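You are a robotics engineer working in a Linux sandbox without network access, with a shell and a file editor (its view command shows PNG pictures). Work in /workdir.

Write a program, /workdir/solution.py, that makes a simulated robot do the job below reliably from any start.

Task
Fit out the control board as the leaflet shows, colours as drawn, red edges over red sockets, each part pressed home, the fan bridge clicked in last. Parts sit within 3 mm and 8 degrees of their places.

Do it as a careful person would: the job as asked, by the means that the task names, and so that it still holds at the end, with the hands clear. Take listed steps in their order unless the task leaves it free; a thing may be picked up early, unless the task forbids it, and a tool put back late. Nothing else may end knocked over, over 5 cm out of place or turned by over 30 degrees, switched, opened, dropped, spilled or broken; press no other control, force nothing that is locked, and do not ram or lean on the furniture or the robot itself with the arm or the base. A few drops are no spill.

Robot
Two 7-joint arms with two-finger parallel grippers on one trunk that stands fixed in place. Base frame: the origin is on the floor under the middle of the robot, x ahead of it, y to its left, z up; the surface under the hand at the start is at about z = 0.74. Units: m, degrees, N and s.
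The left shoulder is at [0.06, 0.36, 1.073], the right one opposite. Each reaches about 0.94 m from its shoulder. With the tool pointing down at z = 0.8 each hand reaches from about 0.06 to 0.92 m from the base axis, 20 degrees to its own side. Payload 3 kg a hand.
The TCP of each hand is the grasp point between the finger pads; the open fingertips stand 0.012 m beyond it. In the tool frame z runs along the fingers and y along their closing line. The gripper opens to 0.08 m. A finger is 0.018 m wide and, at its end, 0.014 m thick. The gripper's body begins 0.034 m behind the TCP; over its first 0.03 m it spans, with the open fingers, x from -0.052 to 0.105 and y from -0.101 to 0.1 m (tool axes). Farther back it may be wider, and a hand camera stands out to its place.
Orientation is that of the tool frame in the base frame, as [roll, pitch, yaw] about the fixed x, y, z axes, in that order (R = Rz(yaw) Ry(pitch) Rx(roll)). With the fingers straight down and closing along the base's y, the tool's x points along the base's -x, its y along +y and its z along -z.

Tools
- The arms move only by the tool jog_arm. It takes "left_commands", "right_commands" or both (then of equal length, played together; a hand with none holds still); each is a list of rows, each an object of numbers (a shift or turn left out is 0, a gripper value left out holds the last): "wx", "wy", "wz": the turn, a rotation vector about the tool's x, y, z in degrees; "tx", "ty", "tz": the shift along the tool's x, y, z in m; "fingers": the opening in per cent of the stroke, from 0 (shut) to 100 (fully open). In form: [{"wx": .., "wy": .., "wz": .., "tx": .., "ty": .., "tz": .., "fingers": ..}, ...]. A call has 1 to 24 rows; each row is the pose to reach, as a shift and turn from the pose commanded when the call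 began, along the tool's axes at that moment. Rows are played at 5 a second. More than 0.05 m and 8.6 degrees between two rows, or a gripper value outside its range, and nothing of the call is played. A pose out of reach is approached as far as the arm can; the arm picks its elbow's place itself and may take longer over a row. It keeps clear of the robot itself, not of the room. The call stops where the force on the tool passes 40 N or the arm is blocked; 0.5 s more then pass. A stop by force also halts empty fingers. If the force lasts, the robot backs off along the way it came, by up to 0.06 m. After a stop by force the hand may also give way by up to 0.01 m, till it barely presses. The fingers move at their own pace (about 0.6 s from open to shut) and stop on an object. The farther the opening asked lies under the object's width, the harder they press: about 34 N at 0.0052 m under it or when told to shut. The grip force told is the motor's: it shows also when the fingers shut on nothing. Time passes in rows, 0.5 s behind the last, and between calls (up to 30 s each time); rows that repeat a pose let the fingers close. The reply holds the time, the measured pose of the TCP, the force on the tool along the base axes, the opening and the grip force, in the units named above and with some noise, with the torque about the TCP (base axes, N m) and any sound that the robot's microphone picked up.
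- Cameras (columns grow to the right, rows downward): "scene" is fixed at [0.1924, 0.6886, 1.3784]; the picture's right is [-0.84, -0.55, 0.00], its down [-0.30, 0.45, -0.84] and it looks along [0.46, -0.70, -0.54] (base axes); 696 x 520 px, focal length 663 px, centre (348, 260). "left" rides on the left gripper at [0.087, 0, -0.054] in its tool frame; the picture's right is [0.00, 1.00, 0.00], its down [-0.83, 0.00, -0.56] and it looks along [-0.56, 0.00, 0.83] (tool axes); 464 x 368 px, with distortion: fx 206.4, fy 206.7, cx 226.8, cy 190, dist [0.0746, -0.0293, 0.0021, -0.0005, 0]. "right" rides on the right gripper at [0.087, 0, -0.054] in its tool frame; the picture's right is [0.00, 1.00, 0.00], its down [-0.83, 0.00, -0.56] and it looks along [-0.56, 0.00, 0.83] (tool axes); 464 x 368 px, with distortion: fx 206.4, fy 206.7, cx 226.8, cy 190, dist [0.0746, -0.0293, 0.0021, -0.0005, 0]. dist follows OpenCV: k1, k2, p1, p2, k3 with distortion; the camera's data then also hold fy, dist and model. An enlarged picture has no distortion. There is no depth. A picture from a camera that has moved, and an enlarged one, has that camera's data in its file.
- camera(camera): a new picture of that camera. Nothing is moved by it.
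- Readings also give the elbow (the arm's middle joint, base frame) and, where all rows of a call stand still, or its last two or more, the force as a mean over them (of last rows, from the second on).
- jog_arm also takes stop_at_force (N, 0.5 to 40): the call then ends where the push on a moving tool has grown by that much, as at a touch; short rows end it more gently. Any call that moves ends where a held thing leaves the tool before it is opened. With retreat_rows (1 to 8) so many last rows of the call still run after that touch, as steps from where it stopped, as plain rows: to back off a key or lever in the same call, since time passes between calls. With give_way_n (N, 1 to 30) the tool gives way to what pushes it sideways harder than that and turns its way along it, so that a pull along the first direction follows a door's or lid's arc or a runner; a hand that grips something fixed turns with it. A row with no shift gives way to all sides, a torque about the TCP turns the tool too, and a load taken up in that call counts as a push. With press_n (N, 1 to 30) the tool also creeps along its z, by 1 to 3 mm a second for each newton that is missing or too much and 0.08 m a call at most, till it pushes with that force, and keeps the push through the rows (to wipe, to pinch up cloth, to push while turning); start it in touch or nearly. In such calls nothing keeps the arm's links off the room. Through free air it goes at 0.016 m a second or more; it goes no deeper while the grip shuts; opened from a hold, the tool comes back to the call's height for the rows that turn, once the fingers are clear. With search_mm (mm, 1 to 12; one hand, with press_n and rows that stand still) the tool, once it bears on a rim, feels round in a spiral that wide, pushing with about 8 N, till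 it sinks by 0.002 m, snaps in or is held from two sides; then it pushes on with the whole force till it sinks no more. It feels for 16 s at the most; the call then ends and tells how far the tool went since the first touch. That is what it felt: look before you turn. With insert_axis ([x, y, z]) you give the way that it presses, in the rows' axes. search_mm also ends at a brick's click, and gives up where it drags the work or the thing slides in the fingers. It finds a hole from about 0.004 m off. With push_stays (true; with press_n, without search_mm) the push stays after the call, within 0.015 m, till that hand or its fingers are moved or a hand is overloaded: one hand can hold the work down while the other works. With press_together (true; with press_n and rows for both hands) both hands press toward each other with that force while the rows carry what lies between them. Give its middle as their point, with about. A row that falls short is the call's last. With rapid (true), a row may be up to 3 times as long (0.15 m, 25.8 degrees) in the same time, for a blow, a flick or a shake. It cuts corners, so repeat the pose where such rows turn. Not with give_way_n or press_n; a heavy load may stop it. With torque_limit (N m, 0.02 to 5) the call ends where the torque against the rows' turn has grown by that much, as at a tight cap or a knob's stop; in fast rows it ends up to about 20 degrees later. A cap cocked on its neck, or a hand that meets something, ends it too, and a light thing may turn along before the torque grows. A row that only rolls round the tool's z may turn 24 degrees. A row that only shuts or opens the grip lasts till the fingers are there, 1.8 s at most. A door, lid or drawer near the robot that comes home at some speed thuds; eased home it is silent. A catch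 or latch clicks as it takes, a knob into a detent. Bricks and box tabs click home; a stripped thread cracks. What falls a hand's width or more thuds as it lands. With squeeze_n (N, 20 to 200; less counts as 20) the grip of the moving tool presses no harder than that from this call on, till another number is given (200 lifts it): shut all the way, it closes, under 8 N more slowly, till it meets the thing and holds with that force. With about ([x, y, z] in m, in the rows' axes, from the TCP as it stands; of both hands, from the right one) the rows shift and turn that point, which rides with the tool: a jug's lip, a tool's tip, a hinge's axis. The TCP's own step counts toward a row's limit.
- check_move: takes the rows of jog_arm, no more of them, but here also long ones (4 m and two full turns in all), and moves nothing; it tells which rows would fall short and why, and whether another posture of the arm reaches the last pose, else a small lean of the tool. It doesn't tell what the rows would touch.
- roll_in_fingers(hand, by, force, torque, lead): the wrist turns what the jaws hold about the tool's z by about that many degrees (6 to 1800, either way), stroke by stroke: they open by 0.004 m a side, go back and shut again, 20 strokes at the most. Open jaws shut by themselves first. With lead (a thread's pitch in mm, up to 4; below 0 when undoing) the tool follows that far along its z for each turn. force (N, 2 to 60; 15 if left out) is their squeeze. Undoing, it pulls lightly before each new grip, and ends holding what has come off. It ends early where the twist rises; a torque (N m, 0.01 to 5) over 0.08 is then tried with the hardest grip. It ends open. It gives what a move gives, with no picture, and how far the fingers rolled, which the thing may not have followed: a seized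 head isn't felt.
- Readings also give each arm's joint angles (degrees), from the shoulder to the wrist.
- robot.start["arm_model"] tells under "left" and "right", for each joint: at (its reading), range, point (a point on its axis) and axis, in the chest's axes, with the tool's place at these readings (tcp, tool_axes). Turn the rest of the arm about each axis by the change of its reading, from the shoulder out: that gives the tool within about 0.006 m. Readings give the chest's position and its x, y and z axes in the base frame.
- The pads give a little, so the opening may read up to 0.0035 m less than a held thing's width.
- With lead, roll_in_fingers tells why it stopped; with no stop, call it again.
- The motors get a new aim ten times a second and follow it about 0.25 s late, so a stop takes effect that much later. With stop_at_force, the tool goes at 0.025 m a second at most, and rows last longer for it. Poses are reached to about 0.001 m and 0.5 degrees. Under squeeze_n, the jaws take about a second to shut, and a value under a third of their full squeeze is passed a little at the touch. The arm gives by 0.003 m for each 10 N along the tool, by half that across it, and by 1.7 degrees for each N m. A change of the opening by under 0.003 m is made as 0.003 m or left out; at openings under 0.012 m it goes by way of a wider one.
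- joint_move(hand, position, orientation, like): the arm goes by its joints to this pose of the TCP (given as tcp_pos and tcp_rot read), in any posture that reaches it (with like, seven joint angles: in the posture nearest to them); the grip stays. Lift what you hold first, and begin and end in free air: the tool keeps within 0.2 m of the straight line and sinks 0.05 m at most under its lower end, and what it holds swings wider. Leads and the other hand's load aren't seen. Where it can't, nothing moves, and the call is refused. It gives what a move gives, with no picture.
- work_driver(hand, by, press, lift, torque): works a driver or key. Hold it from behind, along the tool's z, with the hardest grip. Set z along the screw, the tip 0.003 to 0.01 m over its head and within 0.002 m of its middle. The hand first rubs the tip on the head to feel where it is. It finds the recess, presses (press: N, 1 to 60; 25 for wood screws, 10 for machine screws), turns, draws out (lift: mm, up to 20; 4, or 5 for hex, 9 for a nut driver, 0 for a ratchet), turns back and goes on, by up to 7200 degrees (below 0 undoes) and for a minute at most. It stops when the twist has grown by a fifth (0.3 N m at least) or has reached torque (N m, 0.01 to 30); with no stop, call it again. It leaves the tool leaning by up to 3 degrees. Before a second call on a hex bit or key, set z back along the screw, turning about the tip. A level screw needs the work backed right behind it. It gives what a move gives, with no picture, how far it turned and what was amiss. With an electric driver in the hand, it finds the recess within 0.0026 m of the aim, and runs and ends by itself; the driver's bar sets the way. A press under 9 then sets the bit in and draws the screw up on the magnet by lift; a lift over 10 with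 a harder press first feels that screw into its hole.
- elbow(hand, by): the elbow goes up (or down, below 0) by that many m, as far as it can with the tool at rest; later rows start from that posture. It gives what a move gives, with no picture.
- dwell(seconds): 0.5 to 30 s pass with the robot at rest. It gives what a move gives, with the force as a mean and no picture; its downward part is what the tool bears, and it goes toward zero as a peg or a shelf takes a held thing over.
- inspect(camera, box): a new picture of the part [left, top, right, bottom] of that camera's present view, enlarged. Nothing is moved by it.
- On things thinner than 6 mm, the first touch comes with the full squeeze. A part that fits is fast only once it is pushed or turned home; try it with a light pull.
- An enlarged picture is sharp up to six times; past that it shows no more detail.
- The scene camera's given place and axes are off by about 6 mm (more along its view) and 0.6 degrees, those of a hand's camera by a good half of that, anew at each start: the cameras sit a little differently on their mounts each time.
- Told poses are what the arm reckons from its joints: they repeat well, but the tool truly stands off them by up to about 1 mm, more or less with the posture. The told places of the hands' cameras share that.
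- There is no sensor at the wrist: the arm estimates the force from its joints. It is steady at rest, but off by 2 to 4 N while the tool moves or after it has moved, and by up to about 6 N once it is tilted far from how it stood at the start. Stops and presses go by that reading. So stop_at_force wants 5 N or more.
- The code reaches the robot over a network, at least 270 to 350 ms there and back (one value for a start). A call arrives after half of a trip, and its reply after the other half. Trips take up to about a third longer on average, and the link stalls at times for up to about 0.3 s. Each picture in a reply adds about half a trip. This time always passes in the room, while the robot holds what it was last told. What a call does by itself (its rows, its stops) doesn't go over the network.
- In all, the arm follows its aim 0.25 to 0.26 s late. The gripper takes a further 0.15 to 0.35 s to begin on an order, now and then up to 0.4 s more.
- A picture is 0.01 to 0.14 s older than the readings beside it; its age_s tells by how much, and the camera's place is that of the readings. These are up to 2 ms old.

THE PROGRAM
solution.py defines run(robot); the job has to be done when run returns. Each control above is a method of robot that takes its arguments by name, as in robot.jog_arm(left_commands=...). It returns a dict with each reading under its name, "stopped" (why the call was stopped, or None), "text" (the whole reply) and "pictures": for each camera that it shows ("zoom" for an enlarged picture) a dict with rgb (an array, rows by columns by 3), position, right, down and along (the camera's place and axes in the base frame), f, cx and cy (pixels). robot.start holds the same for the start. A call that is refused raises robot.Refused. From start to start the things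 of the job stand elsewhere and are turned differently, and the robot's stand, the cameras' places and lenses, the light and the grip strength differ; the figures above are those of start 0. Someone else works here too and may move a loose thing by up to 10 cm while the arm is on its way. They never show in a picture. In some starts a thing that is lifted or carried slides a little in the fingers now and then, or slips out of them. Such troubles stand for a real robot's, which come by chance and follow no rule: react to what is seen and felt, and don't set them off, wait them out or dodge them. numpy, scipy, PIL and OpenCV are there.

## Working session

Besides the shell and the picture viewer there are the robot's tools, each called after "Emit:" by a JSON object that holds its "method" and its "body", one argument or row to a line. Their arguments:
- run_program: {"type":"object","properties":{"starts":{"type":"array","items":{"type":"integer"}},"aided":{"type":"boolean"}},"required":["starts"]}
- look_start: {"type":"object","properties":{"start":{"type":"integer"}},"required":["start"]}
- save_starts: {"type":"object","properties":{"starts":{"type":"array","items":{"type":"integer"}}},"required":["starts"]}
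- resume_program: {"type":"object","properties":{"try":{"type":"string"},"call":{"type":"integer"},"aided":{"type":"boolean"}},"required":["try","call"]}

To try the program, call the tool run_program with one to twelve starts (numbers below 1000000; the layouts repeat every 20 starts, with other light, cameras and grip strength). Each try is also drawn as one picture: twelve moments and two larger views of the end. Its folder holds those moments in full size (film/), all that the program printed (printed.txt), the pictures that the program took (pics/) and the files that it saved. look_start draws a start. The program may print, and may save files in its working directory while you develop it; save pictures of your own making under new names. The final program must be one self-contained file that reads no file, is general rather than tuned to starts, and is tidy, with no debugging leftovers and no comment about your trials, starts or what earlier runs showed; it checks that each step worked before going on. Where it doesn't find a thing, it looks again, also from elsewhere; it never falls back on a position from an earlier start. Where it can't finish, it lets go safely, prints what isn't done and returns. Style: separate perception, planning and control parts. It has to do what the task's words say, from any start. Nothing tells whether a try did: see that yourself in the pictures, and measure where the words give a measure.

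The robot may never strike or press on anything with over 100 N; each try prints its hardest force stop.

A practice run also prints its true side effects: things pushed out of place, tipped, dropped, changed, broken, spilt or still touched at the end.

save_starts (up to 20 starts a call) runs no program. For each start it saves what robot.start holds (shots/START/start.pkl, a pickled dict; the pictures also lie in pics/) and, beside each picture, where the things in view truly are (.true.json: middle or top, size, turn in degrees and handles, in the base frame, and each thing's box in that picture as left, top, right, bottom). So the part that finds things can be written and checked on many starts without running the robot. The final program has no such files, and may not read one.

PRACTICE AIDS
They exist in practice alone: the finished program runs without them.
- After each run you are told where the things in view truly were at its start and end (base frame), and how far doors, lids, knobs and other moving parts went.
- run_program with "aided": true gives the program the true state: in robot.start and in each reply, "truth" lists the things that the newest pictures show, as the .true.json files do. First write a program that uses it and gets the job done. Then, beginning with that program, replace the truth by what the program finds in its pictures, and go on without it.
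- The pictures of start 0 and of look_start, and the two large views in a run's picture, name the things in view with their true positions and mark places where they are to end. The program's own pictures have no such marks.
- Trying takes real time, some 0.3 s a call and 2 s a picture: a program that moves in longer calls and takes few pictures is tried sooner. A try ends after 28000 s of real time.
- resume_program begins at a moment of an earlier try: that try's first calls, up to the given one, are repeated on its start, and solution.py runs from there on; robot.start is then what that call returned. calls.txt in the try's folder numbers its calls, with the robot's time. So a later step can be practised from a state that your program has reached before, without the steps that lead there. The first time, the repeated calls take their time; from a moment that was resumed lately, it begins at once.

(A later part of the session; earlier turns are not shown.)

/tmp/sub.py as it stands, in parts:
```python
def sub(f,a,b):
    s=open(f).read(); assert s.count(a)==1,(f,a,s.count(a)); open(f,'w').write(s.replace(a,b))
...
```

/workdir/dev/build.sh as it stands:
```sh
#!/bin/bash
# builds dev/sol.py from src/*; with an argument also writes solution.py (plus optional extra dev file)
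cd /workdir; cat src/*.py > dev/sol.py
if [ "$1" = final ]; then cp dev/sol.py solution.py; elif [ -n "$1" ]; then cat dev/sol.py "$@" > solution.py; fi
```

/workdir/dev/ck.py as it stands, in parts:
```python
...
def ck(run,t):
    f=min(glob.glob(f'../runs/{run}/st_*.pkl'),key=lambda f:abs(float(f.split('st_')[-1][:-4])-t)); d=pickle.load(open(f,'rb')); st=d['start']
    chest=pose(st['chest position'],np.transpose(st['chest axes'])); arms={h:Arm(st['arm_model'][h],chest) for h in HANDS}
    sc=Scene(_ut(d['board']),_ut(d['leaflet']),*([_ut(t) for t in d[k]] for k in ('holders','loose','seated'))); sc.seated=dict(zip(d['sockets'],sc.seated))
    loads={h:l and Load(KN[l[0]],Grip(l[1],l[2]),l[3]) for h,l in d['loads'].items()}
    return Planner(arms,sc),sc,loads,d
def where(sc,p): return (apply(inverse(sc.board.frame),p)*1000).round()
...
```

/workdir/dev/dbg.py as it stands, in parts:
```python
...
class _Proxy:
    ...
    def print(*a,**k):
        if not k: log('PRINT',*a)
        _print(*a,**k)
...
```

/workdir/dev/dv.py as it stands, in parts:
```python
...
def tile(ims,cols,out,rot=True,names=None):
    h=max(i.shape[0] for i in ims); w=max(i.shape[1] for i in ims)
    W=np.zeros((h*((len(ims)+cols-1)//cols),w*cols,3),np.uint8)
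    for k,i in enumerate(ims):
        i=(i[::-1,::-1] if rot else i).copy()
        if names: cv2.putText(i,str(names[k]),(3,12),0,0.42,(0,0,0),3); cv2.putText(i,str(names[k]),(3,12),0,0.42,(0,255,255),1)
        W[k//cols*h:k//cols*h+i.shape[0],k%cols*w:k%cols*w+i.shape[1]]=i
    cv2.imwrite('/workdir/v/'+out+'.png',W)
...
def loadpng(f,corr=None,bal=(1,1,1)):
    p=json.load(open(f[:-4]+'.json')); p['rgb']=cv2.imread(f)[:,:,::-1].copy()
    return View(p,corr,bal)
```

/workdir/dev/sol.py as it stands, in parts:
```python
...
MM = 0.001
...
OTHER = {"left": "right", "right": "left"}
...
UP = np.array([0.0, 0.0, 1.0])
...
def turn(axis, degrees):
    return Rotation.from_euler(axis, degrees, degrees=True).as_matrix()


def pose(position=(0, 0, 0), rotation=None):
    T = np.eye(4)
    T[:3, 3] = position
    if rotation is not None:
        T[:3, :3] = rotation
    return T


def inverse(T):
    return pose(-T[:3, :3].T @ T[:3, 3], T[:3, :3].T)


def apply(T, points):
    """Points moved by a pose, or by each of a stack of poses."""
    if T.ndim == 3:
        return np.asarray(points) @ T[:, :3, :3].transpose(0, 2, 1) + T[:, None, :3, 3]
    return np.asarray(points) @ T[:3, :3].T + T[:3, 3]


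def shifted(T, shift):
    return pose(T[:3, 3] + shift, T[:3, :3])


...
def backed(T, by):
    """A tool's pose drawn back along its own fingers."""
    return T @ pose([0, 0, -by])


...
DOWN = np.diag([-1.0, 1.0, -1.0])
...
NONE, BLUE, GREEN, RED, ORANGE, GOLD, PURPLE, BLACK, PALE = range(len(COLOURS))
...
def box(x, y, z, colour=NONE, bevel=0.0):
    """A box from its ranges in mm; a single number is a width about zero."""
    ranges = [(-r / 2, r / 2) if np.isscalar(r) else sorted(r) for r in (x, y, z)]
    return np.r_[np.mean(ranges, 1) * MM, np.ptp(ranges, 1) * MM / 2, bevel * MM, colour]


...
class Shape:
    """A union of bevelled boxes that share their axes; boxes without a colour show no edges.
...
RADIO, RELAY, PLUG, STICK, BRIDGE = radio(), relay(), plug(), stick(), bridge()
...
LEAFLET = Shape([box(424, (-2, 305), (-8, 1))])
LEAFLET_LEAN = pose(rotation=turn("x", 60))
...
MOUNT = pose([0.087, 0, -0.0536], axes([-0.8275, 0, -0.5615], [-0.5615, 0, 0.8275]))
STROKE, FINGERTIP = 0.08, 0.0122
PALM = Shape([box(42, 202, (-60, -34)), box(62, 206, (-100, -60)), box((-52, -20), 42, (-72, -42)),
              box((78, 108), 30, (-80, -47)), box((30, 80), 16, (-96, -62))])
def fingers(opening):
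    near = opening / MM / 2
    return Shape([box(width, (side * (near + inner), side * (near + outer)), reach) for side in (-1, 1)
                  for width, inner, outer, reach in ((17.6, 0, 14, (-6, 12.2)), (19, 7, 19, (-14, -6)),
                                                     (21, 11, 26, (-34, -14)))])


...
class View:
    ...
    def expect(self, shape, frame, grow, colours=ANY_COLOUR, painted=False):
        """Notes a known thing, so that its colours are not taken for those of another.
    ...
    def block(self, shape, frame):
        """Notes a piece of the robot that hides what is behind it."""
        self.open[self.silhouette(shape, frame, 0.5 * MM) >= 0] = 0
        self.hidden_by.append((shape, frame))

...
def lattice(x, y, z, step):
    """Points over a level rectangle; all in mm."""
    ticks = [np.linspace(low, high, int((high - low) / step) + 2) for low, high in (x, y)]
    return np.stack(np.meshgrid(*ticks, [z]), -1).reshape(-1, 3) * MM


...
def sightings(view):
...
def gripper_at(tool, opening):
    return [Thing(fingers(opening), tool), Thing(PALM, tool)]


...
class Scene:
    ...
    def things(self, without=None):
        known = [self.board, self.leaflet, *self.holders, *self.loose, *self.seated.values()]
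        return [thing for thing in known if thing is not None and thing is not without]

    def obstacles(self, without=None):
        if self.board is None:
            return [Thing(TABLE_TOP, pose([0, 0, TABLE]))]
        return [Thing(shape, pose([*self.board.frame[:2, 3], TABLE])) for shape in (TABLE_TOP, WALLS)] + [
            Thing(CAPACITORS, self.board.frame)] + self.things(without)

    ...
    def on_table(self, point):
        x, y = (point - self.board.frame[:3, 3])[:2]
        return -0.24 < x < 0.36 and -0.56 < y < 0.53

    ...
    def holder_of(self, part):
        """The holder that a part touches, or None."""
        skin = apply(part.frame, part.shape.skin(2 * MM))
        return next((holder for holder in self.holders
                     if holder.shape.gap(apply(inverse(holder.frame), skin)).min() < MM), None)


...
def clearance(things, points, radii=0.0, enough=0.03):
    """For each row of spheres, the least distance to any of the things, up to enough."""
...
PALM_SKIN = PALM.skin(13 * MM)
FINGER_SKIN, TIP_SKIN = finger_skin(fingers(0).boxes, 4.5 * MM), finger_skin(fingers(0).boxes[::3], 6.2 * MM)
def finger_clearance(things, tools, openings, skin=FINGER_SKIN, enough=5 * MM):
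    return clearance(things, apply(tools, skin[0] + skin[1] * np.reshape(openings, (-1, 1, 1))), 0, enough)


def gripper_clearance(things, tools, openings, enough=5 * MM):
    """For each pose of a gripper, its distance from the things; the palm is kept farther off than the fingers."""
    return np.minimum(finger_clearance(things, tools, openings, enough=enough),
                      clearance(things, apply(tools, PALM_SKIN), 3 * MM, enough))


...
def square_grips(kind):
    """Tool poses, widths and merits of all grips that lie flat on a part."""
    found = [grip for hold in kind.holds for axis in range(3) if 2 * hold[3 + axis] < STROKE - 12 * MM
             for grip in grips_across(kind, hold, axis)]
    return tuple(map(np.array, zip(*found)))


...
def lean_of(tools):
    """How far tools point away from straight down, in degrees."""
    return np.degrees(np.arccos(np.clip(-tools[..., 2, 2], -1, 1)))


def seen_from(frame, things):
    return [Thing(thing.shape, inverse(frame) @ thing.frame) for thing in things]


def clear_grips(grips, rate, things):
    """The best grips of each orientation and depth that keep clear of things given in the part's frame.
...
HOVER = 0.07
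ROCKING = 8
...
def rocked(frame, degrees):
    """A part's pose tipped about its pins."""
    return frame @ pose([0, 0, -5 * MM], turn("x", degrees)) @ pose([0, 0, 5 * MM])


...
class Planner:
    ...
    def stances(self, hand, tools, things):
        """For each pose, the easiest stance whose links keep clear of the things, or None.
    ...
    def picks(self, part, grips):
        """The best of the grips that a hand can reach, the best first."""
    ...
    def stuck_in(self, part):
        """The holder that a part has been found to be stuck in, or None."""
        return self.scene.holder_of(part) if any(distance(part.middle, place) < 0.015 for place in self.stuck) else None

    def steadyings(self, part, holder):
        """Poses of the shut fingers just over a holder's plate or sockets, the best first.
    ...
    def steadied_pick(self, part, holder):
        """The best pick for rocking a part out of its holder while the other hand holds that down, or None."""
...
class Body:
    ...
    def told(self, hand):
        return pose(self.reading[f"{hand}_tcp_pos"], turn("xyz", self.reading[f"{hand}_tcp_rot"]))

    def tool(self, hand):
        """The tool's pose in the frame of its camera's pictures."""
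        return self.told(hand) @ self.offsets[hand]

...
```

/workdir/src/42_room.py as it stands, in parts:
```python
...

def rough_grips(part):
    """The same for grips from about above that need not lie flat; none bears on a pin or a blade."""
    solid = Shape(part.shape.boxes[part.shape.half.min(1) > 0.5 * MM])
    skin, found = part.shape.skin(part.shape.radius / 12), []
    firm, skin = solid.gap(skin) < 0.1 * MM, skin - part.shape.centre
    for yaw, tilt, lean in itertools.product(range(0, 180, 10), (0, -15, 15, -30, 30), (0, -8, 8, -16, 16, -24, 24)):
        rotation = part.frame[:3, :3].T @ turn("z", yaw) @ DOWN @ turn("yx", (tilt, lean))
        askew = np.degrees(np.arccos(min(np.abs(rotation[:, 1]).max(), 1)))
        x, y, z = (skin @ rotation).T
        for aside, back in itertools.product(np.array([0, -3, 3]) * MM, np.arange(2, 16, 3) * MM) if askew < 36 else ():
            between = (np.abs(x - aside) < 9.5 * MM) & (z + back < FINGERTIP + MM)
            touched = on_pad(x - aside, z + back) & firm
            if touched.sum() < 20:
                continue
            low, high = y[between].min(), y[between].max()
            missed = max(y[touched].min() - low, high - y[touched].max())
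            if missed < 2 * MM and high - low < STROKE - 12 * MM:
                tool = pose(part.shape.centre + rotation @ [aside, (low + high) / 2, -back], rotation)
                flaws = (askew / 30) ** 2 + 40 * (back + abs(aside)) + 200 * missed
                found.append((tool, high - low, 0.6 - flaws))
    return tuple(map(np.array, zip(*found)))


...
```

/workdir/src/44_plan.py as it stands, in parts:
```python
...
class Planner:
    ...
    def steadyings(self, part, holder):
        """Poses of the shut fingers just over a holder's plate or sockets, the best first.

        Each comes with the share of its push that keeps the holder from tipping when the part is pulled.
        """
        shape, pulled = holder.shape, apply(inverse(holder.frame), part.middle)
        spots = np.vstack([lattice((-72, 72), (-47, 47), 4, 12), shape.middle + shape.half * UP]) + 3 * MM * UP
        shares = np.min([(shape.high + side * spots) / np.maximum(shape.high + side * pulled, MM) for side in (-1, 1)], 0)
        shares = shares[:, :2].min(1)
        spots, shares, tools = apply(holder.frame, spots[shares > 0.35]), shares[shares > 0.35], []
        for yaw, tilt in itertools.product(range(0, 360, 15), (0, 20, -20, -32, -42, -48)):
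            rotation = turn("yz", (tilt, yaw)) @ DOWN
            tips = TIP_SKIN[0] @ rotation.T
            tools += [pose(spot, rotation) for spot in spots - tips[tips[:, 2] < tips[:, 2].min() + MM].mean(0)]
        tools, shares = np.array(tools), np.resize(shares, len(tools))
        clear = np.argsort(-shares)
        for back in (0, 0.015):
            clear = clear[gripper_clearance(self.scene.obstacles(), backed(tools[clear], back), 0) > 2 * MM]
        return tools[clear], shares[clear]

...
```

```bash
cd /workdir/dev; cat > t55.py <<'EOF'
from ck import *
import sys
def trace(pl,sc,part,holder):
    self=pl
    def rate(poses):
        return np.where(lean_of(part.frame @ poses) < 50, -np.abs(poses[:, 0, 1]), -np.inf)
    things, (tools, shares), found = self.scene.obstacles(), self.steadyings(part, holder), []
    print('  steadyings',len(tools))
    frames = [rocked(part.frame, degrees) for degrees in (0, -ROCKING, ROCKING)] + [shifted(part.frame, 0.012 * UP)]
    grips = clear_grips(square_grips(part.kind), rate, seen_from(part.frame, self.scene.obstacles(part)))
    for l in (0,15,30,45):
        gs=[g for g in grips if abs(lean_of(g.tool)-l)<1 and abs(g.tool[0,1])<0.1]
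        print('  lean',l,[(round(float(g.merit),2),round(float(gripper_clearance(self.scene.obstacles(part), frames @ g.tool, g.width).min()*1000),1),int(np.sign(g.tool[0,2]+1e-6))) for g in gs[:14]])
    grips = [grip for grip in grips if grip.merit > grips[0].merit - 0.3
             and gripper_clearance(self.scene.obstacles(part), frames @ grip.tool, grip.width).min() > 0]
    for pick in self.picks(part, grips):
        stance, grip = pick.stance, pick.grip
        limbs = self.limbs(stance.hand, stance.posture, grip.width)
        swept = [thing for frame in frames for thing in gripper_at(frame @ grip.tool, grip.width)]
        clear = np.arange(len(tools)); n=[]
        for back, near in ((0, limbs), (0, swept), (0.02, limbs), (0.045, limbs), (HOVER, limbs)):
            clear = clear[gripper_clearance(near, backed(tools[clear], back), 0) > 3 * MM]; n.append(len(clear))
        helpers = self.stances(OTHER[stance.hand], tools[clear[:60]], things + limbs) if len(clear) else []
        h2 = self.stances(OTHER[stance.hand], tools[clear[:600]], things + limbs) if len(clear) else []
        print('  ',stance.hand,int(round(lean_of(grip.tool))),stance.tool[:3,2].round(2),stance.tool[:3,0].round(2),n,sum(h is not None for h in helpers),sum(h is not None for h in h2),max([shares[c] for c,h in zip(clear,h2) if h],default=None))
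for run,t in (('037_start120',793.7),('037_start120',831.9),('037_start120',933.1)):
    pl,sc,loads,d=ck(run,t); pl.stuck=d['stuck']
    part=[p for p in sc.loose if p.kind is RELAY][0]
    print(run,t,part.frame[:3,3].round(3),part.frame[:3,0].round(2),sc.board.frame[:3,3].round(3))
    trace(pl,sc,part,pl.stuck_in(part))
EOF
OMP_NUM_THREADS=1 python3 t55.py
```

```text
037_start120 793.7 [0.71 0.12 0.75] [ 0.66  0.75 -0.01] [ 0.68 -0.05  0.74]
  steadyings 1100
  lean 0 [(1.0, 5.0, 1), (1.0, 5.0, 1), (1.0, 5.0, 1), (1.0, 5.0, 1), (1.0, 4.4, 1), (1.0, 5.0, 1), (1.0, 5.0, 1), (1.0, 4.4, 1), (1.0, 5.0, 1), (1.0, 5.0, 1), (1.0, 5.0, 1), (1.0, 5.0, 1), (1.0, 2.9, 1), (1.0, 2.9, 1)]
  lean 15 [(0.99, 5.0, 1), (0.99, 5.0, -1), (0.99, 5.0, -1), (0.99, 5.0, -1), (0.99, 4.7, 1), (0.99, 5.0, 1), (0.99, 5.0, -1), (0.99, 4.3, -1), (0.99, 5.0, -1), (0.99, 5.0, 1), (0.99, 4.7, 1), (0.99, 5.0, 1), (0.99, 5.0, -1), (0.99, 5.0, 1)]
  lean 30 [(1.0, -4.2, -1), (1.0, -4.3, -1), (1.0, -4.3, -1), (1.0, -4.2, -1), (1.0, 4.2, 1), (1.0, 5.0, 1), (1.0, -4.1, -1), (1.0, -3.6, -1), (1.0, -4.1, -1), (1.0, -3.9, -1), (1.0, -3.5, -1), (1.0, -3.9, -1), (1.0, 5.0, 1), (1.0, -3.6, -1)]
  lean 45 [(0.99, -0.2, 1), (0.99, -1.8, 1), (0.99, -0.7, 1), (0.98, -1.2, 1), (0.96, -1.3, 1), (0.94, -1.6, 1), (0.94, -1.1, 1), (0.88, -0.5, 1), (0.78, -0.1, 1), (0.74, -0.9, 1), (0.73, -1.4, 1), (0.67, -3.0, 1), (0.63, -0.4, 1), (0.62, 0.2, 1)]
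   left 0 [-0.01 -0.   -1.  ] [-0.66 -0.75  0.01] [0, 0, 0, 0, 0] 0 0 None
   left 0 [-0.01 -0.   -1.  ] [ 0.66  0.75 -0.01] [0, 0, 0, 0, 0] 0 0 None
   left 15 [-0.18 -0.2  -0.96] [-0.63 -0.73  0.27] [0, 0, 0, 0, 0] 0 0 None
   left 15 [-0.18 -0.2  -0.96] [ 0.63  0.73 -0.27] [0, 0, 0, 0, 0] 0 0 None
   left 15 [ 0.16  0.19 -0.97] [0.64 0.73 0.25] [0, 0, 0, 0, 0] 0 0 None
   left 30 [ 0.32  0.38 -0.87] [0.58 0.65 0.49] [1, 0, 0, 0, 0] 0 0 None
   left 15 [ 0.16  0.19 -0.97] [-0.64 -0.73 -0.25] [0, 0, 0, 0, 0] 0 0 None
   right 15 [ 0.16  0.19 -0.97] [-0.64 -0.73 -0.25] [0, 0, 0, 0, 0] 0 0 None
   right 30 [ 0.32  0.38 -0.87] [0.58 0.65 0.49] [1, 0, 0, 0, 0] 0 0 None
   right 15 [ 0.16  0.19 -0.97] [0.64 0.73 0.25] [0, 0, 0, 0, 0] 0 0 None
037_start120 831.9 [0.71 0.13 0.75] [-0.66 -0.75  0.01] [ 0.68 -0.05  0.74]
  steadyings 1093
  lean 0 [(1.0, 5.0, 1), (1.0, 5.0, 1), (1.0, 4.6, 1), (1.0, 5.0, 1), (1.0, 5.0, 1), (1.0, 5.0, 1), (1.0, 3.1, 1), (1.0, 5.0, 1), (1.0, 5.0, 1), (1.0, 5.0, 1), (1.0, 5.0, 1), (1.0, 3.1, 1), (1.0, 5.0, 1), (1.0, 4.6, 1)]
  lean 15 [(0.99, 5.0, 1), (0.99, 4.5, 1), (0.99, 5.0, -1), (0.99, 5.0, 1), (0.99, 5.0, 1), (0.99, 3.5, -1), (0.99, 5.0, 1), (0.99, 5.0, 1), (0.99, 5.0, 1), (0.99, 3.5, -1), (0.99, 5.0, 1), (0.99, 5.0, -1), (0.99, 5.0, 1), (0.99, 5.0, 1)]
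  lean 30 [(1.0, -4.3, 1), (1.0, -3.9, 1), (1.0, -3.9, 1), (1.0, -4.3, 1), (1.0, -3.6, 1), (1.0, 4.5, -1), (1.0, -3.4, 1), (1.0, -4.0, 1), (1.0, -3.3, 1), (1.0, -3.6, 1), (1.0, 5.0, -1), (1.0, -3.3, 1), (1.0, 5.0, -1), (1.0, -4.0, 1)]
  lean 45 [(0.99, -0.3, -1), (0.99, 0.1, -1), (0.99, -1.4, -1), (0.99, -0.9, -1), (0.97, -1.3, -1), (0.96, -1.0, -1), (0.94, -0.9, -1), (0.85, -0.6, -1), (0.84, -0.2, -1), (0.82, -1.0, -1), (0.81, 0.2, -1), (0.78, -2.9, -1), (0.77, 0.0, -1), (0.62, -7.3, 1)]
   left 0 [-0.01 -0.   -1.  ] [ 0.66  0.75 -0.01] [0, 0, 0, 0, 0] 0 0 None
   left 0 [-0.01 -0.   -1.  ] [-0.66 -0.75  0.01] [0, 0, 0, 0, 0] 0 0 None
   left 15 [-0.18 -0.2  -0.96] [-0.63 -0.73  0.27] [0, 0, 0, 0, 0] 0 0 None
   left 15 [-0.18 -0.2  -0.96] [ 0.63  0.73 -0.27] [0, 0, 0, 0, 0] 0 0 None
   left 15 [ 0.16  0.19 -0.97] [0.64 0.73 0.25] [0, 0, 0, 0, 0] 0 0 None
   left 30 [ 0.32  0.38 -0.87] [0.57 0.65 0.49] [1, 0, 0, 0, 0] 0 0 None
   left 15 [ 0.16  0.19 -0.97] [-0.64 -0.73 -0.25] [0, 0, 0, 0, 0] 0 0 None
   right 15 [ 0.16  0.19 -0.97] [-0.64 -0.73 -0.25] [0, 0, 0, 0, 0] 0 0 None
   left 45 [ 0.46  0.53 -0.71] [0.47 0.53 0.7 ] [12, 4, 3, 3, 3] 0 0 None
   right 30 [ 0.32  0.38 -0.87] [0.57 0.65 0.49] [1, 0, 0, 0, 0] 0 0 None
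   right 15 [ 0.16  0.19 -0.97] [0.64 0.73 0.25] [0, 0, 0, 0, 0] 0 0 None
   right 45 [ 0.46  0.53 -0.71] [0.47 0.53 0.7 ] [12, 4, 3, 3, 3] 3 3 0.4196745649673362
037_start120 933.1 [0.71 0.13 0.76] [-0.67 -0.74  0.05] [ 0.68 -0.05  0.74]
  steadyings 1030
  lean 0 [(1.0, 5.0, 1), (1.0, 5.0, 1), (1.0, 5.0, 1), (1.0, 5.0, 1), (1.0, 5.0, 1), (1.0, 5.0, 1), (1.0, 5.0, 1), (1.0, 5.0, 1), (1.0, 5.0, 1), (1.0, 5.0, 1), (1.0, 5.0, 1), (1.0, 5.0, 1), (1.0, 5.0, 1), (1.0, 5.0, 1)]
  lean 15 [(0.99, 5.0, 1), (0.99, 5.0, 1), (0.99, 5.0, 1), (0.99, 5.0, 1), (0.99, 5.0, 1), (0.99, 5.0, -1), (0.99, 5.0, -1), (0.99, 5.0, -1), (0.99, 5.0, -1), (0.99, 4.2, -1), (0.99, 5.0, -1), (0.99, 5.0, 1), (0.99, 5.0, 1), (0.99, 5.0, 1)]
  lean 30 [(1.0, 2.5, 1), (1.0, 2.8, 1), (1.0, 2.8, 1), (1.0, 3.1, 1), (1.0, 4.3, -1), (1.0, 2.5, 1), (1.0, 3.1, 1), (1.0, 5.0, -1), (1.0, 3.4, 1), (1.0, 3.4, 1), (1.0, 3.8, 1), (1.0, 2.9, 1), (1.0, 3.5, 1), (1.0, 2.9, 1)]
  lean 45 [(0.99, 4.0, -1), (0.99, 5.0, -1), (0.99, 5.0, -1), (0.99, 5.0, -1), (0.99, 4.6, -1), (0.99, 3.7, -1), (0.98, 3.1, -1), (0.98, 3.8, -1), (0.97, 2.3, -1), (0.96, 5.0, -1), (0.94, 1.2, -1), (0.84, 5.0, -1), (0.83, -5.9, 1), (0.82, 1.6, -1)]
   left 0 [ 0.02 -0.08 -1.  ] [-0.67 -0.74  0.05] [0, 0, 0, 0, 0] 0 0 None
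   left 0 [ 0.02 -0.08 -1.  ] [ 0.67  0.74 -0.05] [0, 0, 0, 0, 0] 0 0 None
   left 30 [-0.32 -0.44 -0.84] [-0.59 -0.6   0.54] [0, 0, 0, 0, 0] 0 0 None
   left 15 [-0.15 -0.27 -0.95] [-0.65 -0.69  0.3 ] [0, 0, 0, 0, 0] 0 0 None
   left 30 [-0.32 -0.44 -0.84] [ 0.59  0.6  -0.54] [0, 0, 0, 0, 0] 0 0 None
   left 15 [-0.15 -0.27 -0.95] [ 0.65  0.69 -0.3 ] [0, 0, 0, 0, 0] 0 0 None
   left 15 [ 0.19  0.11 -0.97] [0.64 0.74 0.21] [0, 0, 0, 0, 0] 0 0 None
   left 15 [ 0.19  0.11 -0.97] [-0.64 -0.74 -0.21] [0, 0, 0, 0, 0] 0 0 None
   left 30 [ 0.35  0.3  -0.89] [0.57 0.68 0.46] [0, 0, 0, 0, 0] 0 0 None
   right 15 [ 0.19  0.11 -0.97] [-0.64 -0.74 -0.21] [0, 0, 0, 0, 0] 0 0 None
   right 30 [ 0.35  0.3  -0.89] [0.57 0.68 0.46] [0, 0, 0, 0, 0] 0 0 None
   right 30 [ 0.35  0.3  -0.89] [-0.57 -0.68 -0.46] [3, 0, 0, 0, 0] 0 0 None
   left 45 [ 0.49  0.47 -0.74] [0.46 0.58 0.67] [4, 3, 1, 0, 0] 0 0 None
   right 15 [ 0.19  0.11 -0.97] [0.64 0.74 0.21] [0, 0, 0, 0, 0] 0 0 None
   right 45 [ 0.49  0.47 -0.74] [0.46 0.58 0.67] [4, 3, 1, 0, 0] 0 0 None
   left 30 [ 0.35  0.3  -0.89] [-0.57 -0.68 -0.46] [3, 0, 0, 0, 0] 0 0 None
```

```bash
cd /workdir; for r in 033_start80 036_start200; do cat runs/$r/printed.txt; done; grep -n "stuck\|STEADY\|PICK relay\|rock \|along" runs/033_start80/log.txt | cut -c1-170; ls -d runs/*_start0 runs/*_start20 runs/*_start40 runs/*_start60 2>/dev/null
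```

```text
Trouble: the relay is stuck in its holder.
Trouble: the relay is stuck in its holder.
Trouble: the relay is stuck in its holder.
Trouble: no free way for the right hand.
Trouble: no free way for the right hand.
Trouble: no free way for the right hand.
Trouble: no free way for the right hand.
All parts are fitted.
Trouble: the blue stepper driver has shifted in the fingers.
Trouble: the relay is stuck in its holder.
Trouble: the terminal plug has shifted in the fingers.
All parts are fitted.
64: 492.9    play right {'stop_at_force': 9} ["stopped in row 3 (right hand): the force on the tool changed by as much as was asked; the commanded pose now lies on the ro
116: 773.1 PICK relay left w21.9 lean1 own0 m1.24 at [ 0.   0.  25.9] close [1. 0. 0.]
120: 791.5   along o057 True
121: 794.7    play left {'stop_at_force': 9} ["stopped in row 7 (left hand): the force on the tool changed by as much as was asked; the commanded pose now lies on the row
124: 805.3 PRINT Trouble: the relay is stuck in its holder.
125: 805.3 PICK relay left w15.9 lean1 own0 m1.23 at [-0.   0.  25.9] close [0. 1. 0.]
129: 835.6   along o060 True
131: 852.0 PRINT Trouble: the relay is stuck in its holder.
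132: 852.0 PICK relay left w15.9 lean1 own0 m1.23 at [-0.   0.  24.4] close [0. 1. 0.]
136: 885.3   along o063 True
138: 899.1 PRINT Trouble: the relay is stuck in its holder.
139: 899.1 PICK relay right w15.9 lean45 own45 m2.08 at [ 9.2  0.  18.3] close [0. 1. 0.]
143: 929.0 STEADY left 76 mm lean 20 st 0.7
145: 940.2    play left {'stop_at_force': 9} ["stopped in row 4 (left hand): the force on the tool changed by as much as was asked; the commanded pose now lies on the row
148: 947.5   rock True 3.7 [1.6, -4.1, -5.2] [-5.4, 0.8, 15.4] [710.4 122.7 756.3]
149: 953.2   rock True 2.3 [0.0, -4.0, -9.5] [-3.1, 0.1, 14.4] [710.7 122.7 759.5]
150: 958.9   rock True 0.6 [1.0, -3.0, -9.7] [-3.5, -0.4, 15.1] [710.5 122.8 759.7]
151: 964.6   rock True 0.5 [-0.9, -2.5, -8.7] [-2.6, 0.0, 15.0] [710.5 122.8 760. ]
152: 970.3   rock True 0.9 [-1.4, -3.4, -9.8] [-2.1, 0.8, 14.5] [710.4 123.  761. ]
153: 976.1   rock True 0.5 [0.4, -3.6, -7.6] [-3.8, 2.0, 14.3] [710.7 122.6 761.8]
154: 981.7   rock True 1.4 [0.1, -3.6, -10.0] [-3.9, 0.2, 14.6] [710.8 122.8 762.9]
155: 987.3   rock True 0.4 [0.1, -1.7, -9.9] [-4.0, 1.3, 16.3] [711.1 122.9 763.4]
156: 992.9   rock True 0.4 [1.1, -2.1, -1.9] [-1.6, 0.0, 13.3] [710.3 123.3 765. ]
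158:1002.2   along o066 False
162:1031.0 PICK relay right w21.9 lean0 own0 m1.24 at [ 0.   0.  19.9] close [1. 0. 0.]
196:1170.7   along o083 False
254:1292.6   along o095 False
267:1331.9   along o101 False
280:1376.1   along o107 False
runs/002_start0
runs/003_start0
runs/004_start0
runs/006_start0
runs/009_start0
runs/010_start0
runs/011_start0
runs/012_start0
runs/015_start0
runs/020_start20
runs/021_start40
runs/022_start40
runs/023_start40
runs/024_start40
runs/025_start40
runs/026_start40
runs/027_start40
runs/028_start40
runs/029_start60
runs/030_start60
runs/031_start60
```

```bash
cd /workdir/dev; cat > t56.py <<'EOF'
from ck import *
import sys
def mk(tilts,step,rel,yawstep=15):
    def steadyings(self, part, holder):
        shape, pulled = holder.shape, apply(inverse(holder.frame), part.middle)
        spots = np.vstack([lattice((-72, 72), (-47, 47), 4, step), shape.middle + shape.half * UP]) + 3 * MM * UP
        shares = np.min([(shape.high + side * spots) / np.maximum(shape.high + side * pulled, MM) for side in (-1, 1)], 0)
        shares = shares[:, :2].min(1)
        spots, shares, tools = apply(holder.frame, spots[shares > 0.35]), shares[shares > 0.35], []
        for yaw, tilt in itertools.product(range(0, 360, yawstep), tilts):
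            rotation = (holder.frame[:3,:3] if rel else np.eye(3)) @ turn("yz", (tilt, yaw)) @ DOWN
            tips = TIP_SKIN[0] @ rotation.T
            tools += [pose(spot, rotation) for spot in spots - tips[tips[:, 2] < tips[:, 2].min() + MM].mean(0)]
        tools, shares = np.array(tools), np.resize(shares, len(tools))
        clear = np.argsort(-shares)
        for back in (0, 0.015):
            clear = clear[gripper_clearance(self.scene.obstacles(), backed(tools[clear], back), 0) > 2 * MM]
        return tools[clear], shares[clear]
    return steadyings
cases=[('037_start120',t) for t in (793.7,831.9,933.1,972.4)]+[('033_start80',t) for t in (805.3,852.0,899.1)]
V={'now':mk((0,20,-20,-32,-42,-48),12,False),'rel':mk((0,20,-20,-32,-42,-48),12,True),'rel+':mk((0,20,25,29,-20,-32,-42,-48),12,True),'rel+8':mk((0,20,25,29,-20,-32,-42,-48),7,True,30)}
for name in sys.argv[1:]:
  Planner.steadyings=V[name]; print('==',name)
  for run,t in cases:
    try: pl,sc,loads,d=ck(run,t)
    except Exception as e: print(run,t,e); continue
    part=[p for p in sc.loose if p.kind is RELAY][0]; h=sc.holder_of(part); t0=time.time()
    p=pl.steadied_pick(part,h)
    if p:
        spot=apply(inverse(h.frame),p.helper.tool[:3,3])*1000
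        print(run,t,p.stance.hand,'lean %.0f'%lean_of(p.stance.tool),'m%.2f'%p.merit,'helper lean %.0f'%lean_of(p.helper.tool),spot.round(),'%.1fs'%(time.time()-t0))
    else: print(run,t,None)
EOF
export OMP_NUM_THREADS=1; (python3 t56.py now rel+ > /tmp/a.txt & python3 t56.py rel rel+8 > /tmp/b.txt; wait); cat /tmp/a.txt /tmp/b.txt
```

```text
== now
037_start120 793.7 None
037_start120 831.9 right lean 45 m2.06 helper lean 20 [-24.  46.  21.] 7.7s
037_start120 933.1 None
037_start120 972.4 right lean 42 m2.00 helper lean 20 [-24.  46.  21.] 8.8s
033_start80 805.3 None
033_start80 852.0 None
033_start80 899.1 right lean 45 m2.08 helper lean 20 [-24.   9.  21.] 7.9s
== rel+
037_start120 793.7 None
037_start120 831.9 right lean 45 m2.08 helper lean 29 [-27.  45.  22.] 11.3s
037_start120 933.1 right lean 42 m1.98 helper lean 20 [-24.  46.  21.] 13.1s
037_start120 972.4 right lean 42 m2.00 helper lean 20 [-24.  46.  21.] 12.9s
033_start80 805.3 None
033_start80 852.0 None
033_start80 899.1 right lean 45 m2.10 helper lean 29 [-27.  45.  22.] 12.5s
== rel
037_start120 793.7 None
037_start120 831.9 right lean 45 m2.06 helper lean 20 [-24.  46.  21.] 7.4s
037_start120 933.1 right lean 42 m1.98 helper lean 20 [-24.  46.  21.] 8.6s
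037_start120 972.4 right lean 42 m2.00 helper lean 20 [-24.  46.  21.] 8.9s
033_start80 805.3 None
033_start80 852.0 None
033_start80 899.1 right lean 45 m2.10 helper lean 20 [-24.  10.  21.] 7.8s
== rel+8
037_start120 793.7 None
037_start120 831.9 right lean 45 m2.14 helper lean 29 [-23.  45.  22.] 14.7s
037_start120 933.1 right lean 42 m1.90 helper lean 20 [-27.  32.  21.] 17.7s
037_start120 972.4 right lean 27 m2.07 helper lean 20 [-27.  45.  21.] 18.8s
033_start80 805.3 None
033_start80 852.0 None
033_start80 899.1 right lean 45 m2.17 helper lean 29 [-23.  45.  22.] 16.4s
```

```bash
cd /workdir/dev; cat > t57.py <<'EOF'
from ck import *
cases=[('037_start120',793.7),('033_start80',805.3),('033_start80',852.0)]
for run,t in cases:
    pl,sc,loads,d=ck(run,t)
    part=[p for p in sc.loose if p.kind is RELAY][0]; h=sc.holder_of(part)
    def rate(poses):
        return np.where(lean_of(part.frame @ poses) < 50, -np.abs(poses[:, 0, 1]), -np.inf)
    frames = np.array([rocked(part.frame, degrees) for degrees in (0, -ROCKING, ROCKING)] + [shifted(part.frame, 0.012 * UP)])
    grips = clear_grips(square_grips(part.kind), rate, seen_from(part.frame, sc.obstacles(part)))
    print(run,t,part.frame[2,:3].round(3))
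    for g in [g for g in grips if abs(lean_of(g.tool)-45)<1 and abs(g.tool[0,1])<0.1][:8]:
        T=frames@g.tool
        print('  ',round(g.merit,2),(g.tool[:3,3]*1000).round(1),'fingers',(finger_clearance(sc.obstacles(part),T,g.width)*1000).round(1),'palm',[(i,(clearance([o],apply(T,PALM_SKIN),3*MM,5*MM)*1000).round(1)) for i,o in enumerate(sc.obstacles(part)) if clearance([o],apply(T,PALM_SKIN),3*MM,5*MM).min()<4*MM])
EOF
OMP_NUM_THREADS=1 python3 t57.py
```

```text
037_start120 793.7 [-0.01  0.01  1.  ]
   0.99 [-8.1  0.  17.3] fingers [5. 4. 5. 5.] palm [(3, array([4.6, 5. , 0.7, 5. ])), (13, array([ 5. ,  5. , -0.2,  5. ]))]
   0.99 [-10.3   0.   19.4] fingers [5. 5. 5. 5.] palm [(3, array([5. , 5. , 2.7, 5. ])), (13, array([ 5. ,  5. , -1.8,  5. ]))]
   0.99 [-9.2  0.  18.3] fingers [5.  4.8 5.  5. ] palm [(3, array([5. , 5. , 1.7, 5. ])), (13, array([ 5. ,  5. , -0.7,  5. ]))]
   0.98 [-7.1  0.  16.2] fingers [4.1 2.9 5.  5. ] palm [(3, array([ 4.2,  5. , -0.3,  5. ])), (13, array([ 5. ,  5. , -1.2,  5. ]))]
   0.96 [-11.    0.   22.9] fingers [5. 5. 5. 5.] palm [(13, array([ 5. ,  5. , -1.3,  5. ]))]
   0.94 [2.8 0.  9.1] fingers [3.9 1.4 3.  5. ] palm [(3, array([ 5. ,  5. , -1.6,  5. ])), (13, array([ 5. ,  5. , -1.1,  5. ]))]
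   0.94 [5.3 0.  9.5] fingers [4.6 1.7 3.5 5. ] palm [(3, array([ 5. ,  5. , -1.1,  5. ])), (13, array([5. , 5. , 0.5, 5. ]))]
   0.88 [-12.   0.  24.] fingers [5. 5. 5. 5.] palm [(13, array([ 5. ,  5. , -0.5,  5. ]))]
033_start80 805.3 [ 0.01 -0.01  1.  ]
   0.99 [ 9.2  0.  18.3] fingers [5.  5.  4.9 5. ] palm [(3, array([5. , 1.3, 5. , 5. ])), (13, array([ 5. , -0.1,  5. ,  5. ]))]
   0.99 [10.3  0.  19.4] fingers [5. 5. 5. 5.] palm [(3, array([5. , 2.4, 5. , 5. ])), (13, array([ 5. , -1.1,  5. ,  5. ]))]
   0.99 [ 8.1  0.  17.3] fingers [5. 5. 4. 5.] palm [(3, array([4.9, 0.3, 5. , 5. ])), (13, array([ 5. , -0.6,  5. ,  5. ]))]
   0.96 [11.   0.  22.9] fingers [5. 5. 5. 5.] palm [(13, array([ 5. , -1.2,  5. ,  5. ]))]
   0.94 [-2.8  0.   9.1] fingers [3.9 2.3 1.3 5. ] palm [(3, array([ 5. , -2.1,  5. ,  5. ])), (13, array([ 5. , -1.2,  5. ,  5. ]))]
   0.94 [-5.3  0.   9.5] fingers [4.3 2.8 1.6 5. ] palm [(3, array([ 5. , -1.4,  5. ,  5. ])), (13, array([5. , 0.8, 5. , 5. ]))]
   0.9 [ 3.9  0.  13. ] fingers [3.4 3.5 3.  5. ] palm [(3, array([4.9, 1. , 5. , 5. ])), (13, array([ 5. , -1.8,  5. ,  5. ]))]
   0.9 [ 6.   0.  15.1] fingers [3.4 4.1 2.9 5. ] palm [(3, array([ 4.4, -0.8,  5. ,  5. ])), (13, array([ 5. , -2.7,  5. ,  5. ]))]
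033_start80 852.0 [-0.01  0.01  1.  ]
   0.99 [-11.3   0.   20.4] fingers [5. 5. 5. 5.] palm [(3, array([5. , 5. , 3.3, 5. ])), (13, array([ 5. ,  5. , -2.2,  5. ]))]
   0.99 [-9.2  0.  18.3] fingers [5. 5. 5. 5.] palm [(3, array([5. , 5. , 1.2, 5. ])), (13, array([ 5. ,  5. , -0.1,  5. ]))]
   0.99 [-8.1  0.  17.3] fingers [5.  4.2 5.  5. ] palm [(3, array([5. , 5. , 0.2, 5. ])), (13, array([ 5. ,  5. , -0.7,  5. ]))]
   0.99 [-7.1  0.  16.2] fingers [4.4 3.6 5.  5. ] palm [(3, array([ 4.8,  5. , -0.7,  5. ])), (13, array([ 5. ,  5. , -1.8,  5. ]))]
   0.96 [-11.    0.   22.9] fingers [5. 5. 5. 5.] palm [(13, array([ 5. ,  5. , -1.5,  5. ]))]
   0.95 [2.8 0.  9.1] fingers [4.1 1.5 2.3 5. ] palm [(3, array([ 5. ,  5. , -2.2,  5. ])), (13, array([ 5. ,  5. , -1.5,  5. ]))]
   0.95 [-3.9  0.  13. ] fingers [3.7 3.3 3.8 5. ] palm [(3, array([5., 5., 1., 5.])), (13, array([ 5. ,  5. , -1.9,  5. ]))]
   0.94 [5.3 0.  9.5] fingers [4.5 1.9 2.9 5. ] palm [(3, array([ 5. ,  5. , -1.7,  5. ])), (13, array([5. , 5. , 0.7, 5. ]))]
```

```bash
cd /workdir; cat /tmp/sub.py; python3 - <<'EOF'
import sys; sys.path.insert(0,'/tmp')
from sub import *
f='/workdir/src/44_plan.py'
sub(f,'''        for yaw, tilt in itertools.product(range(0, 360, 15), (0, 20, -20, -32, -42, -48)):
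            rotation = turn("yz", (tilt, yaw)) @ DOWN
''','''        for yaw, tilt in itertools.product(range(0, 360, 15), (0, 20, 25, 29, -20, -32, -42, -48)):
            rotation = holder.frame[:3, :3] @ turn("yz", (tilt, yaw)) @ DOWN
''')
sub(f,'''            return np.where(lean_of(part.frame @ poses) < 50, -np.abs(poses[:, 0, 1]), -np.inf)
''','''            leans = lean_of(part.frame @ poses)
            return np.where(leans < 50, leans / 500 - np.abs(poses[:, 0, 1]), -np.inf)
''')
sub(f,'''        grips = clear_grips(square_grips(part.kind), rate, seen_from(part.frame, self.scene.obstacles(part)))
        grips = [grip for grip in grips if grip.merit > grips[0].merit - 0.3
''','''        grips = clear_grips(finer(square_grips(part.kind)), rate, seen_from(part.frame, self.scene.obstacles(part)))
        grips = [grip for grip in grips if grip.merit > grips[0].merit - 0.3
''')
sub('/workdir/src/42_room.py','''def rough_grips(part):''','''def finer(grips):
    """The grips, and those half way between their orientations."""
    tools, widths, merits = grips
    return np.concatenate([tools, tools @ pose(rotation=turn("y", 7.5))]), np.tile(widths, 2), np.tile(merits, 2)


def rough_grips(part):''')
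EOF
dev/build.sh; cd dev; sed -i "s/^  Planner.steadyings=V\[name\]; print/  print/" t56.py; OMP_NUM_THREADS=1 python3 t56.py x
```

```text
def sub(f,a,b):
    s=open(f).read(); assert s.count(a)==1,(f,a,s.count(a)); open(f,'w').write(s.replace(a,b))
def cut(f,a,b,new):
    s=open(f).read(); i=s.index(a); j=s.index(b,i+1) if b else len(s); open(f,'w').write(s[:i]+new+s[j:])
== x
037_start120 793.7 right lean 37 m2.07 helper lean 20 [-24.  46.  21.] 18.3s
037_start120 831.9 right lean 45 m2.17 helper lean 29 [-27.  45.  22.] 18.7s
037_start120 933.1 right lean 42 m2.08 helper lean 20 [-24.  46.  21.] 20.0s
037_start120 972.4 right lean 50 m2.02 helper lean 29 [-27.  45.  22.] 20.5s
033_start80 805.3 right lean 37 m2.09 helper lean 20 [-24.  46.  21.] 17.8s
033_start80 852.0 right lean 37 m2.09 helper lean 20 [-24.  46.  21.] 17.1s
033_start80 899.1 right lean 45 m2.19 helper lean 29 [-27.  45.  22.] 19.3s
```

```bash
cd /workdir; sed -i 's/np.where(leans < 50, leans \/ 500/np.where(leans < 47, leans \/ 500/' src/44_plan.py; cat dev/dv.py; grep -n "SURVEY\|surveyed\|SLIP" runs/037_start136/log.txt | head -20; ls runs/037_start136/pics | head -40; head -30 runs/037_start136/calls.txt | cut -c1-150; cat runs/037_start136/pics/$(ls runs/037_start136/pics | grep json | sed -n 20p)
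```

```text
import pickle,glob,sys,time
from sol import *
np.set_printoptions(precision=2,suppress=True,linewidth=200)
def load(f,corr=None,bal=(1,1,1)):
    r=pickle.load(open(f,'rb')); p=list(r['pictures'].values())[0]
    v=View(p,corr,bal); v.rep=r; v.name=f.split('/')[-1][:-4]
    if 'tool' in r: v.tool=pose(*r['tool'])
    return v
def img(v): return np.clip(v.rgb[:,:,::-1]*255,0,255).astype(np.uint8).copy()
def rect(v,T,xr,yr,z,s=5,grid=10):
    xs=np.arange(xr[0],xr[1],1/s); ys=np.arange(yr[1],yr[0],-1/s)
    P=np.stack(list(np.meshgrid(xs,ys))+[np.full((len(ys),len(xs)),z)],-1)*MM
    im=cv2.remap(img(v),v.pixels(P,T).astype(np.float32),None,cv2.INTER_CUBIC)
    o=im.copy()
    for x in np.arange(np.ceil(xr[0]/grid)*grid,xr[1],grid):
        u=int((x-xr[0])*s); cv2.line(o,(u,0),(u,len(ys)),(255,255,0),1); cv2.putText(im,'%d'%x,(u,10),0,0.35,(0,255,255),1)
    for y in np.arange(np.ceil(yr[0]/grid)*grid,yr[1],grid):
        u=int((yr[1]-y)*s); cv2.line(o,(0,u),(len(xs),u),(255,255,0),1); cv2.putText(im,'%d'%y,(0,u),0,0.35,(0,255,255),1)
    return cv2.addWeighted(im,0.75,o,0.25,0)
def overlay(v,items,s=1.5,im=None,col=(255,255,0)):
    im=cv2.resize(img(v),None,fx=s,fy=s,interpolation=cv2.INTER_CUBIC) if im is None else im
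    for sh,T in items:
        for p in outline(v,sh.fine,T,3/s,0,True)[1]:
            q=(p+0.5)*s-0.5; im[int(round(q[1])),int(round(q[0]))]=col
    return im
def tile(ims,cols,out,rot=True,names=None):
    h=max(i.shape[0] for i in ims); w=max(i.shape[1] for i in ims)
    W=np.zeros((h*((len(ims)+cols-1)//cols),w*cols,3),np.uint8)
    for k,i in enumerate(ims):
        i=(i[::-1,::-1] if rot else i).copy()
        if names: cv2.putText(i,str(names[k]),(3,12),0,0.42,(0,0,0),3); cv2.putText(i,str(names[k]),(3,12),0,0.42,(0,255,255),1)
        W[k//cols*h:k//cols*h+i.shape[0],k%cols*w:k%cols*w+i.shape[1]]=i
    cv2.imwrite('/workdir/v/'+out+'.png',W)
def unpv(L):
    out=[]
    for d in L:
        T=d['told']; v=View(dict(rgb=d['rgb'],f=d['f'],cx=d['centre'][0]+.5,cy=d['centre'][1]+.5,position=T[:3,3],down=T[:3,1],along=T[:3,2]),inverse(T)@d['camera'],[255/200]*3)
        v.open=d['open'].astype(np.float32); v.expected=np.unpackbits(d['expected'])[:v.expected.size].reshape(v.expected.shape).astype(np.float32); v.hidden_by=[(Shape(b),F) for b,F in d['hidden']]; out.append(v)
    return out
import json
def loadpng(f,corr=None,bal=(1,1,1)):
    p=json.load(open(f[:-4]+'.json')); p['rgb']=cv2.imread(f)[:,:,::-1].copy()
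    return View(p,corr,bal)
5:  61.1 SURVEY 0
18: 207.5 surveyed; missing [] holders 2 leaflet [-20. 113.   0.]
71: 418.3   SLIP at [-178.   39.  101.]
73: 418.3 SURVEY 1
78: 496.9 surveyed; missing ['blue stepper driver'] holders 2 leaflet [-20. 111.   0.]
80: 496.9 SURVEY 2
85: 590.2 surveyed; missing ['blue stepper driver'] holders 2 leaflet [-18. 110.   0.]
87: 590.2 SURVEY 3
94: 733.6 surveyed; missing ['blue stepper driver'] holders 2 leaflet [-20. 110.   0.]
96: 733.6 SURVEY 4
101: 827.5 surveyed; missing ['blue stepper driver'] holders 2 leaflet [-18. 110.   0.]
103: 827.5 SURVEY 5
105: 873.8 surveyed; missing [] holders 2 leaflet [-20. 111.   0.]
233:1426.8   SLIP at [124. -44.  75.]
235:1426.8 SURVEY 6
237:1467.7 surveyed; missing [] holders 2 leaflet [-20. 111.   0.]
256:1545.1   SLIP at [302.  32.  27.]
258:1545.1 SURVEY 7
260:1580.5 surveyed; missing [] holders 2 leaflet [-18. 111.   0.]
000_left.json
000_left.png
000_right.json
000_right.png
000_scene.json
000_scene.png
005_right.json
005_right.png
009_zoom.json
009_zoom.png
013_zoom.json
013_zoom.png
018_zoom.json
018_zoom.png
021_zoom.json
021_zoom.png
023_zoom.json
023_zoom.png
028_zoom.json
028_zoom.png
032_zoom.json
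032_zoom.png
036_zoom.json
036_zoom.png
038_zoom.json
038_zoom.png
041_zoom.json
041_zoom.png
043_zoom.json
043_zoom.png
047_left.json
047_left.png
050_left.json
050_left.png
054_right.json
054_right.png
056_right.json
056_right.png
059_right.json
059_right.png
1 4.3 s joint_move
2 6.4 s joint_move
3 8.5 s joint_move
4 8.8 s camera
5 11.7 s joint_move
6 15.0 s joint_move
7 15.3 s inspect
8 18.3 s joint_move
9 21.0 s joint_move
10 21.4 s inspect
11 24.0 s joint_move
12 26.3 s joint_move
13 28.1 s jog_arm
14 28.5 s inspect
15 30.4 s jog_arm
16 30.7 s inspect
17 32.7 s jog_arm
18 33.1 s inspect
19 35.2 s joint_move
20 38.3 s joint_move
21 40.6 s joint_move
22 40.9 s inspect
23 44.7 s joint_move
24 47.4 s joint_move
25 47.7 s inspect
26 50.5 s joint_move
27 52.4 s jog_arm
28 52.7 s inspect
29 54.5 s jog_arm
30 54.9 s inspect
{"position": [0.6313, -0.3056, 1.0672], "right": [0.0046, 1.0, -0.0018], "down": [0.9135, -0.0034, 0.4068], "along": [0.4068, -0.0035, -0.9135], "f": 206.4, "cx": 226.8, "cy": 190.0, "fy": 206.7, "dist": [0.0746, -0.0293, 0.0021, -0.0005, 0], "model": "radial", "age_s": 0.048}
```

```bash
cd /workdir; dev/build.sh; cd dev; cat > t58.py <<'EOF'
from ck import *
import os
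def sight(v,sc,mode):
    v.expected[:]=0
    for t in sc.things():
        if t is sc.leaflet: continue
        if t in sc.holders: v.expect(t.shape,t.frame,4*MM,[BLACK])
        else: v.expect(t.shape,t.frame,2.5*MM)
    if mode is None: v.expect(LEAFLET,sc.leaflet.frame,10*MM)
    else:
        v.expect(LEAFLET,sc.leaflet.frame,10*MM,[BLACK])
        v.expect(Shape([box(mode[2],(mode[0],305),(-8,1))]),sc.leaflet.frame,mode[1]*MM)
    F=sc.leaflet.frame@inverse(LEAFLET_LEAN)
    out=[]
    for s in sightings(v):
        p=apply(inverse(F),s.point)*1000
        if abs(p[0])<250 and -30<p[1]<250 and s.vivid>15e-6 and sc.on_table(s.point): out.append((int(p[0]),int(p[1]),int(s.vivid*1e6)))
    return out
runs=sys.argv[1:]
for run in runs:
    sts=sorted(glob.glob(f'../runs/{run}/st_*.pkl')); 
    t=float(sts[1].split('st_')[-1][:-4]) if run!='037_start136' else 496.9
    pl,sc,loads,d=ck(run,t)
    fs=sorted(glob.glob(f'../runs/{run}/pics/*_left.png')+glob.glob(f'../runs/{run}/pics/*_right.png'))
    fs=fs[3:9] if run!='037_start136' else fs[3:45]
    for f in fs:
        hand=f[:-4].split('_')[-1]
        v=loadpng(f,d['corr'][hand],d['bal'][hand])
        tool=v.told@inverse(MOUNT)
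        for shape in (fingers(STROKE),Shape(PALM.boxes[:2])): v.block(shape,tool)
        a=sight(v,sc,None); b=sight(v,sc,(14,8,424)); c=sight(v,sc,(18,6,424))
        if a!=b or a!=c: print(run,os.path.basename(f),a,'|',b,'|',c)
EOF
export OMP_NUM_THREADS=1; (python3 t58.py 037_start136 > /tmp/a.txt & python3 t58.py $(ls ../runs | grep "^03[57]" | grep -v 136) > /tmp/b.txt; wait); cat /tmp/a.txt; echo; cat /tmp/b.txt
```

```text
037_start136 165_left.png [] | [(-24, -13, 198)] | [(-23, -10, 265)]
037_start136 254_left.png [] | [(-183, -17, 181)] | [(-183, -17, 192)]
037_start136 256_left.png [] | [(-182, -18, 165)] | [(-183, -15, 223)]
037_start136 261_right.png [] | [(-183, -17, 78)] | [(-185, -15, 127)]
037_start136 299_left.png [] | [(-180, -17, 194)] | [(-180, -17, 194)]
037_start136 301_left.png [] | [(-179, -17, 172)] | [(-179, -15, 203)]
037_start136 305_right.png [] | [(-182, -17, 151)] | [(-183, -15, 203)]
037_start136 307_right.png [] | [(-183, -16, 195)] | [(-184, -15, 224)]
037_start136 353_left.png [(-181, -23, 45)] | [(-181, -17, 196)] | [(-181, -17, 196)]
037_start136 355_left.png [] | [(-181, -16, 236)] | [(-181, -16, 249)]
037_start136 359_right.png [] | [(-185, -18, 90)] | [(-186, -15, 153)]
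037_start136 361_right.png [] | [(-183, -19, 72)] | [(-185, -16, 150)]
037_start136 363_right.png [] | [(-183, -16, 73)] | [(-183, -16, 73)]
037_start136 365_right.png [] | [(-188, -15, 122)] | [(-188, -15, 133)]
037_start136 435_left.png [] | [(-180, -18, 172)] | [(-180, -18, 172)]
037_start136 437_left.png [] | [(-181, -18, 186)] | [(-180, -16, 216)]
037_start136 442_right.png [] | [(-184, -15, 320)] | [(-184, -14, 335)]
037_start136 493_left.png [] | [(-180, -17, 182)] | [(-180, -17, 182)]
037_start136 495_left.png [] | [(-181, -16, 172)] | [(-181, -15, 181)]
037_start136 498_right.png [] | [(-184, -17, 140)] | [(-184, -15, 183)]
037_start136 500_right.png [] | [(-184, -16, 178)] | [(-185, -15, 223)]
037_start136 662_right.png [] | [(-49, -25, 136)] | [(-49, -25, 136)]
```

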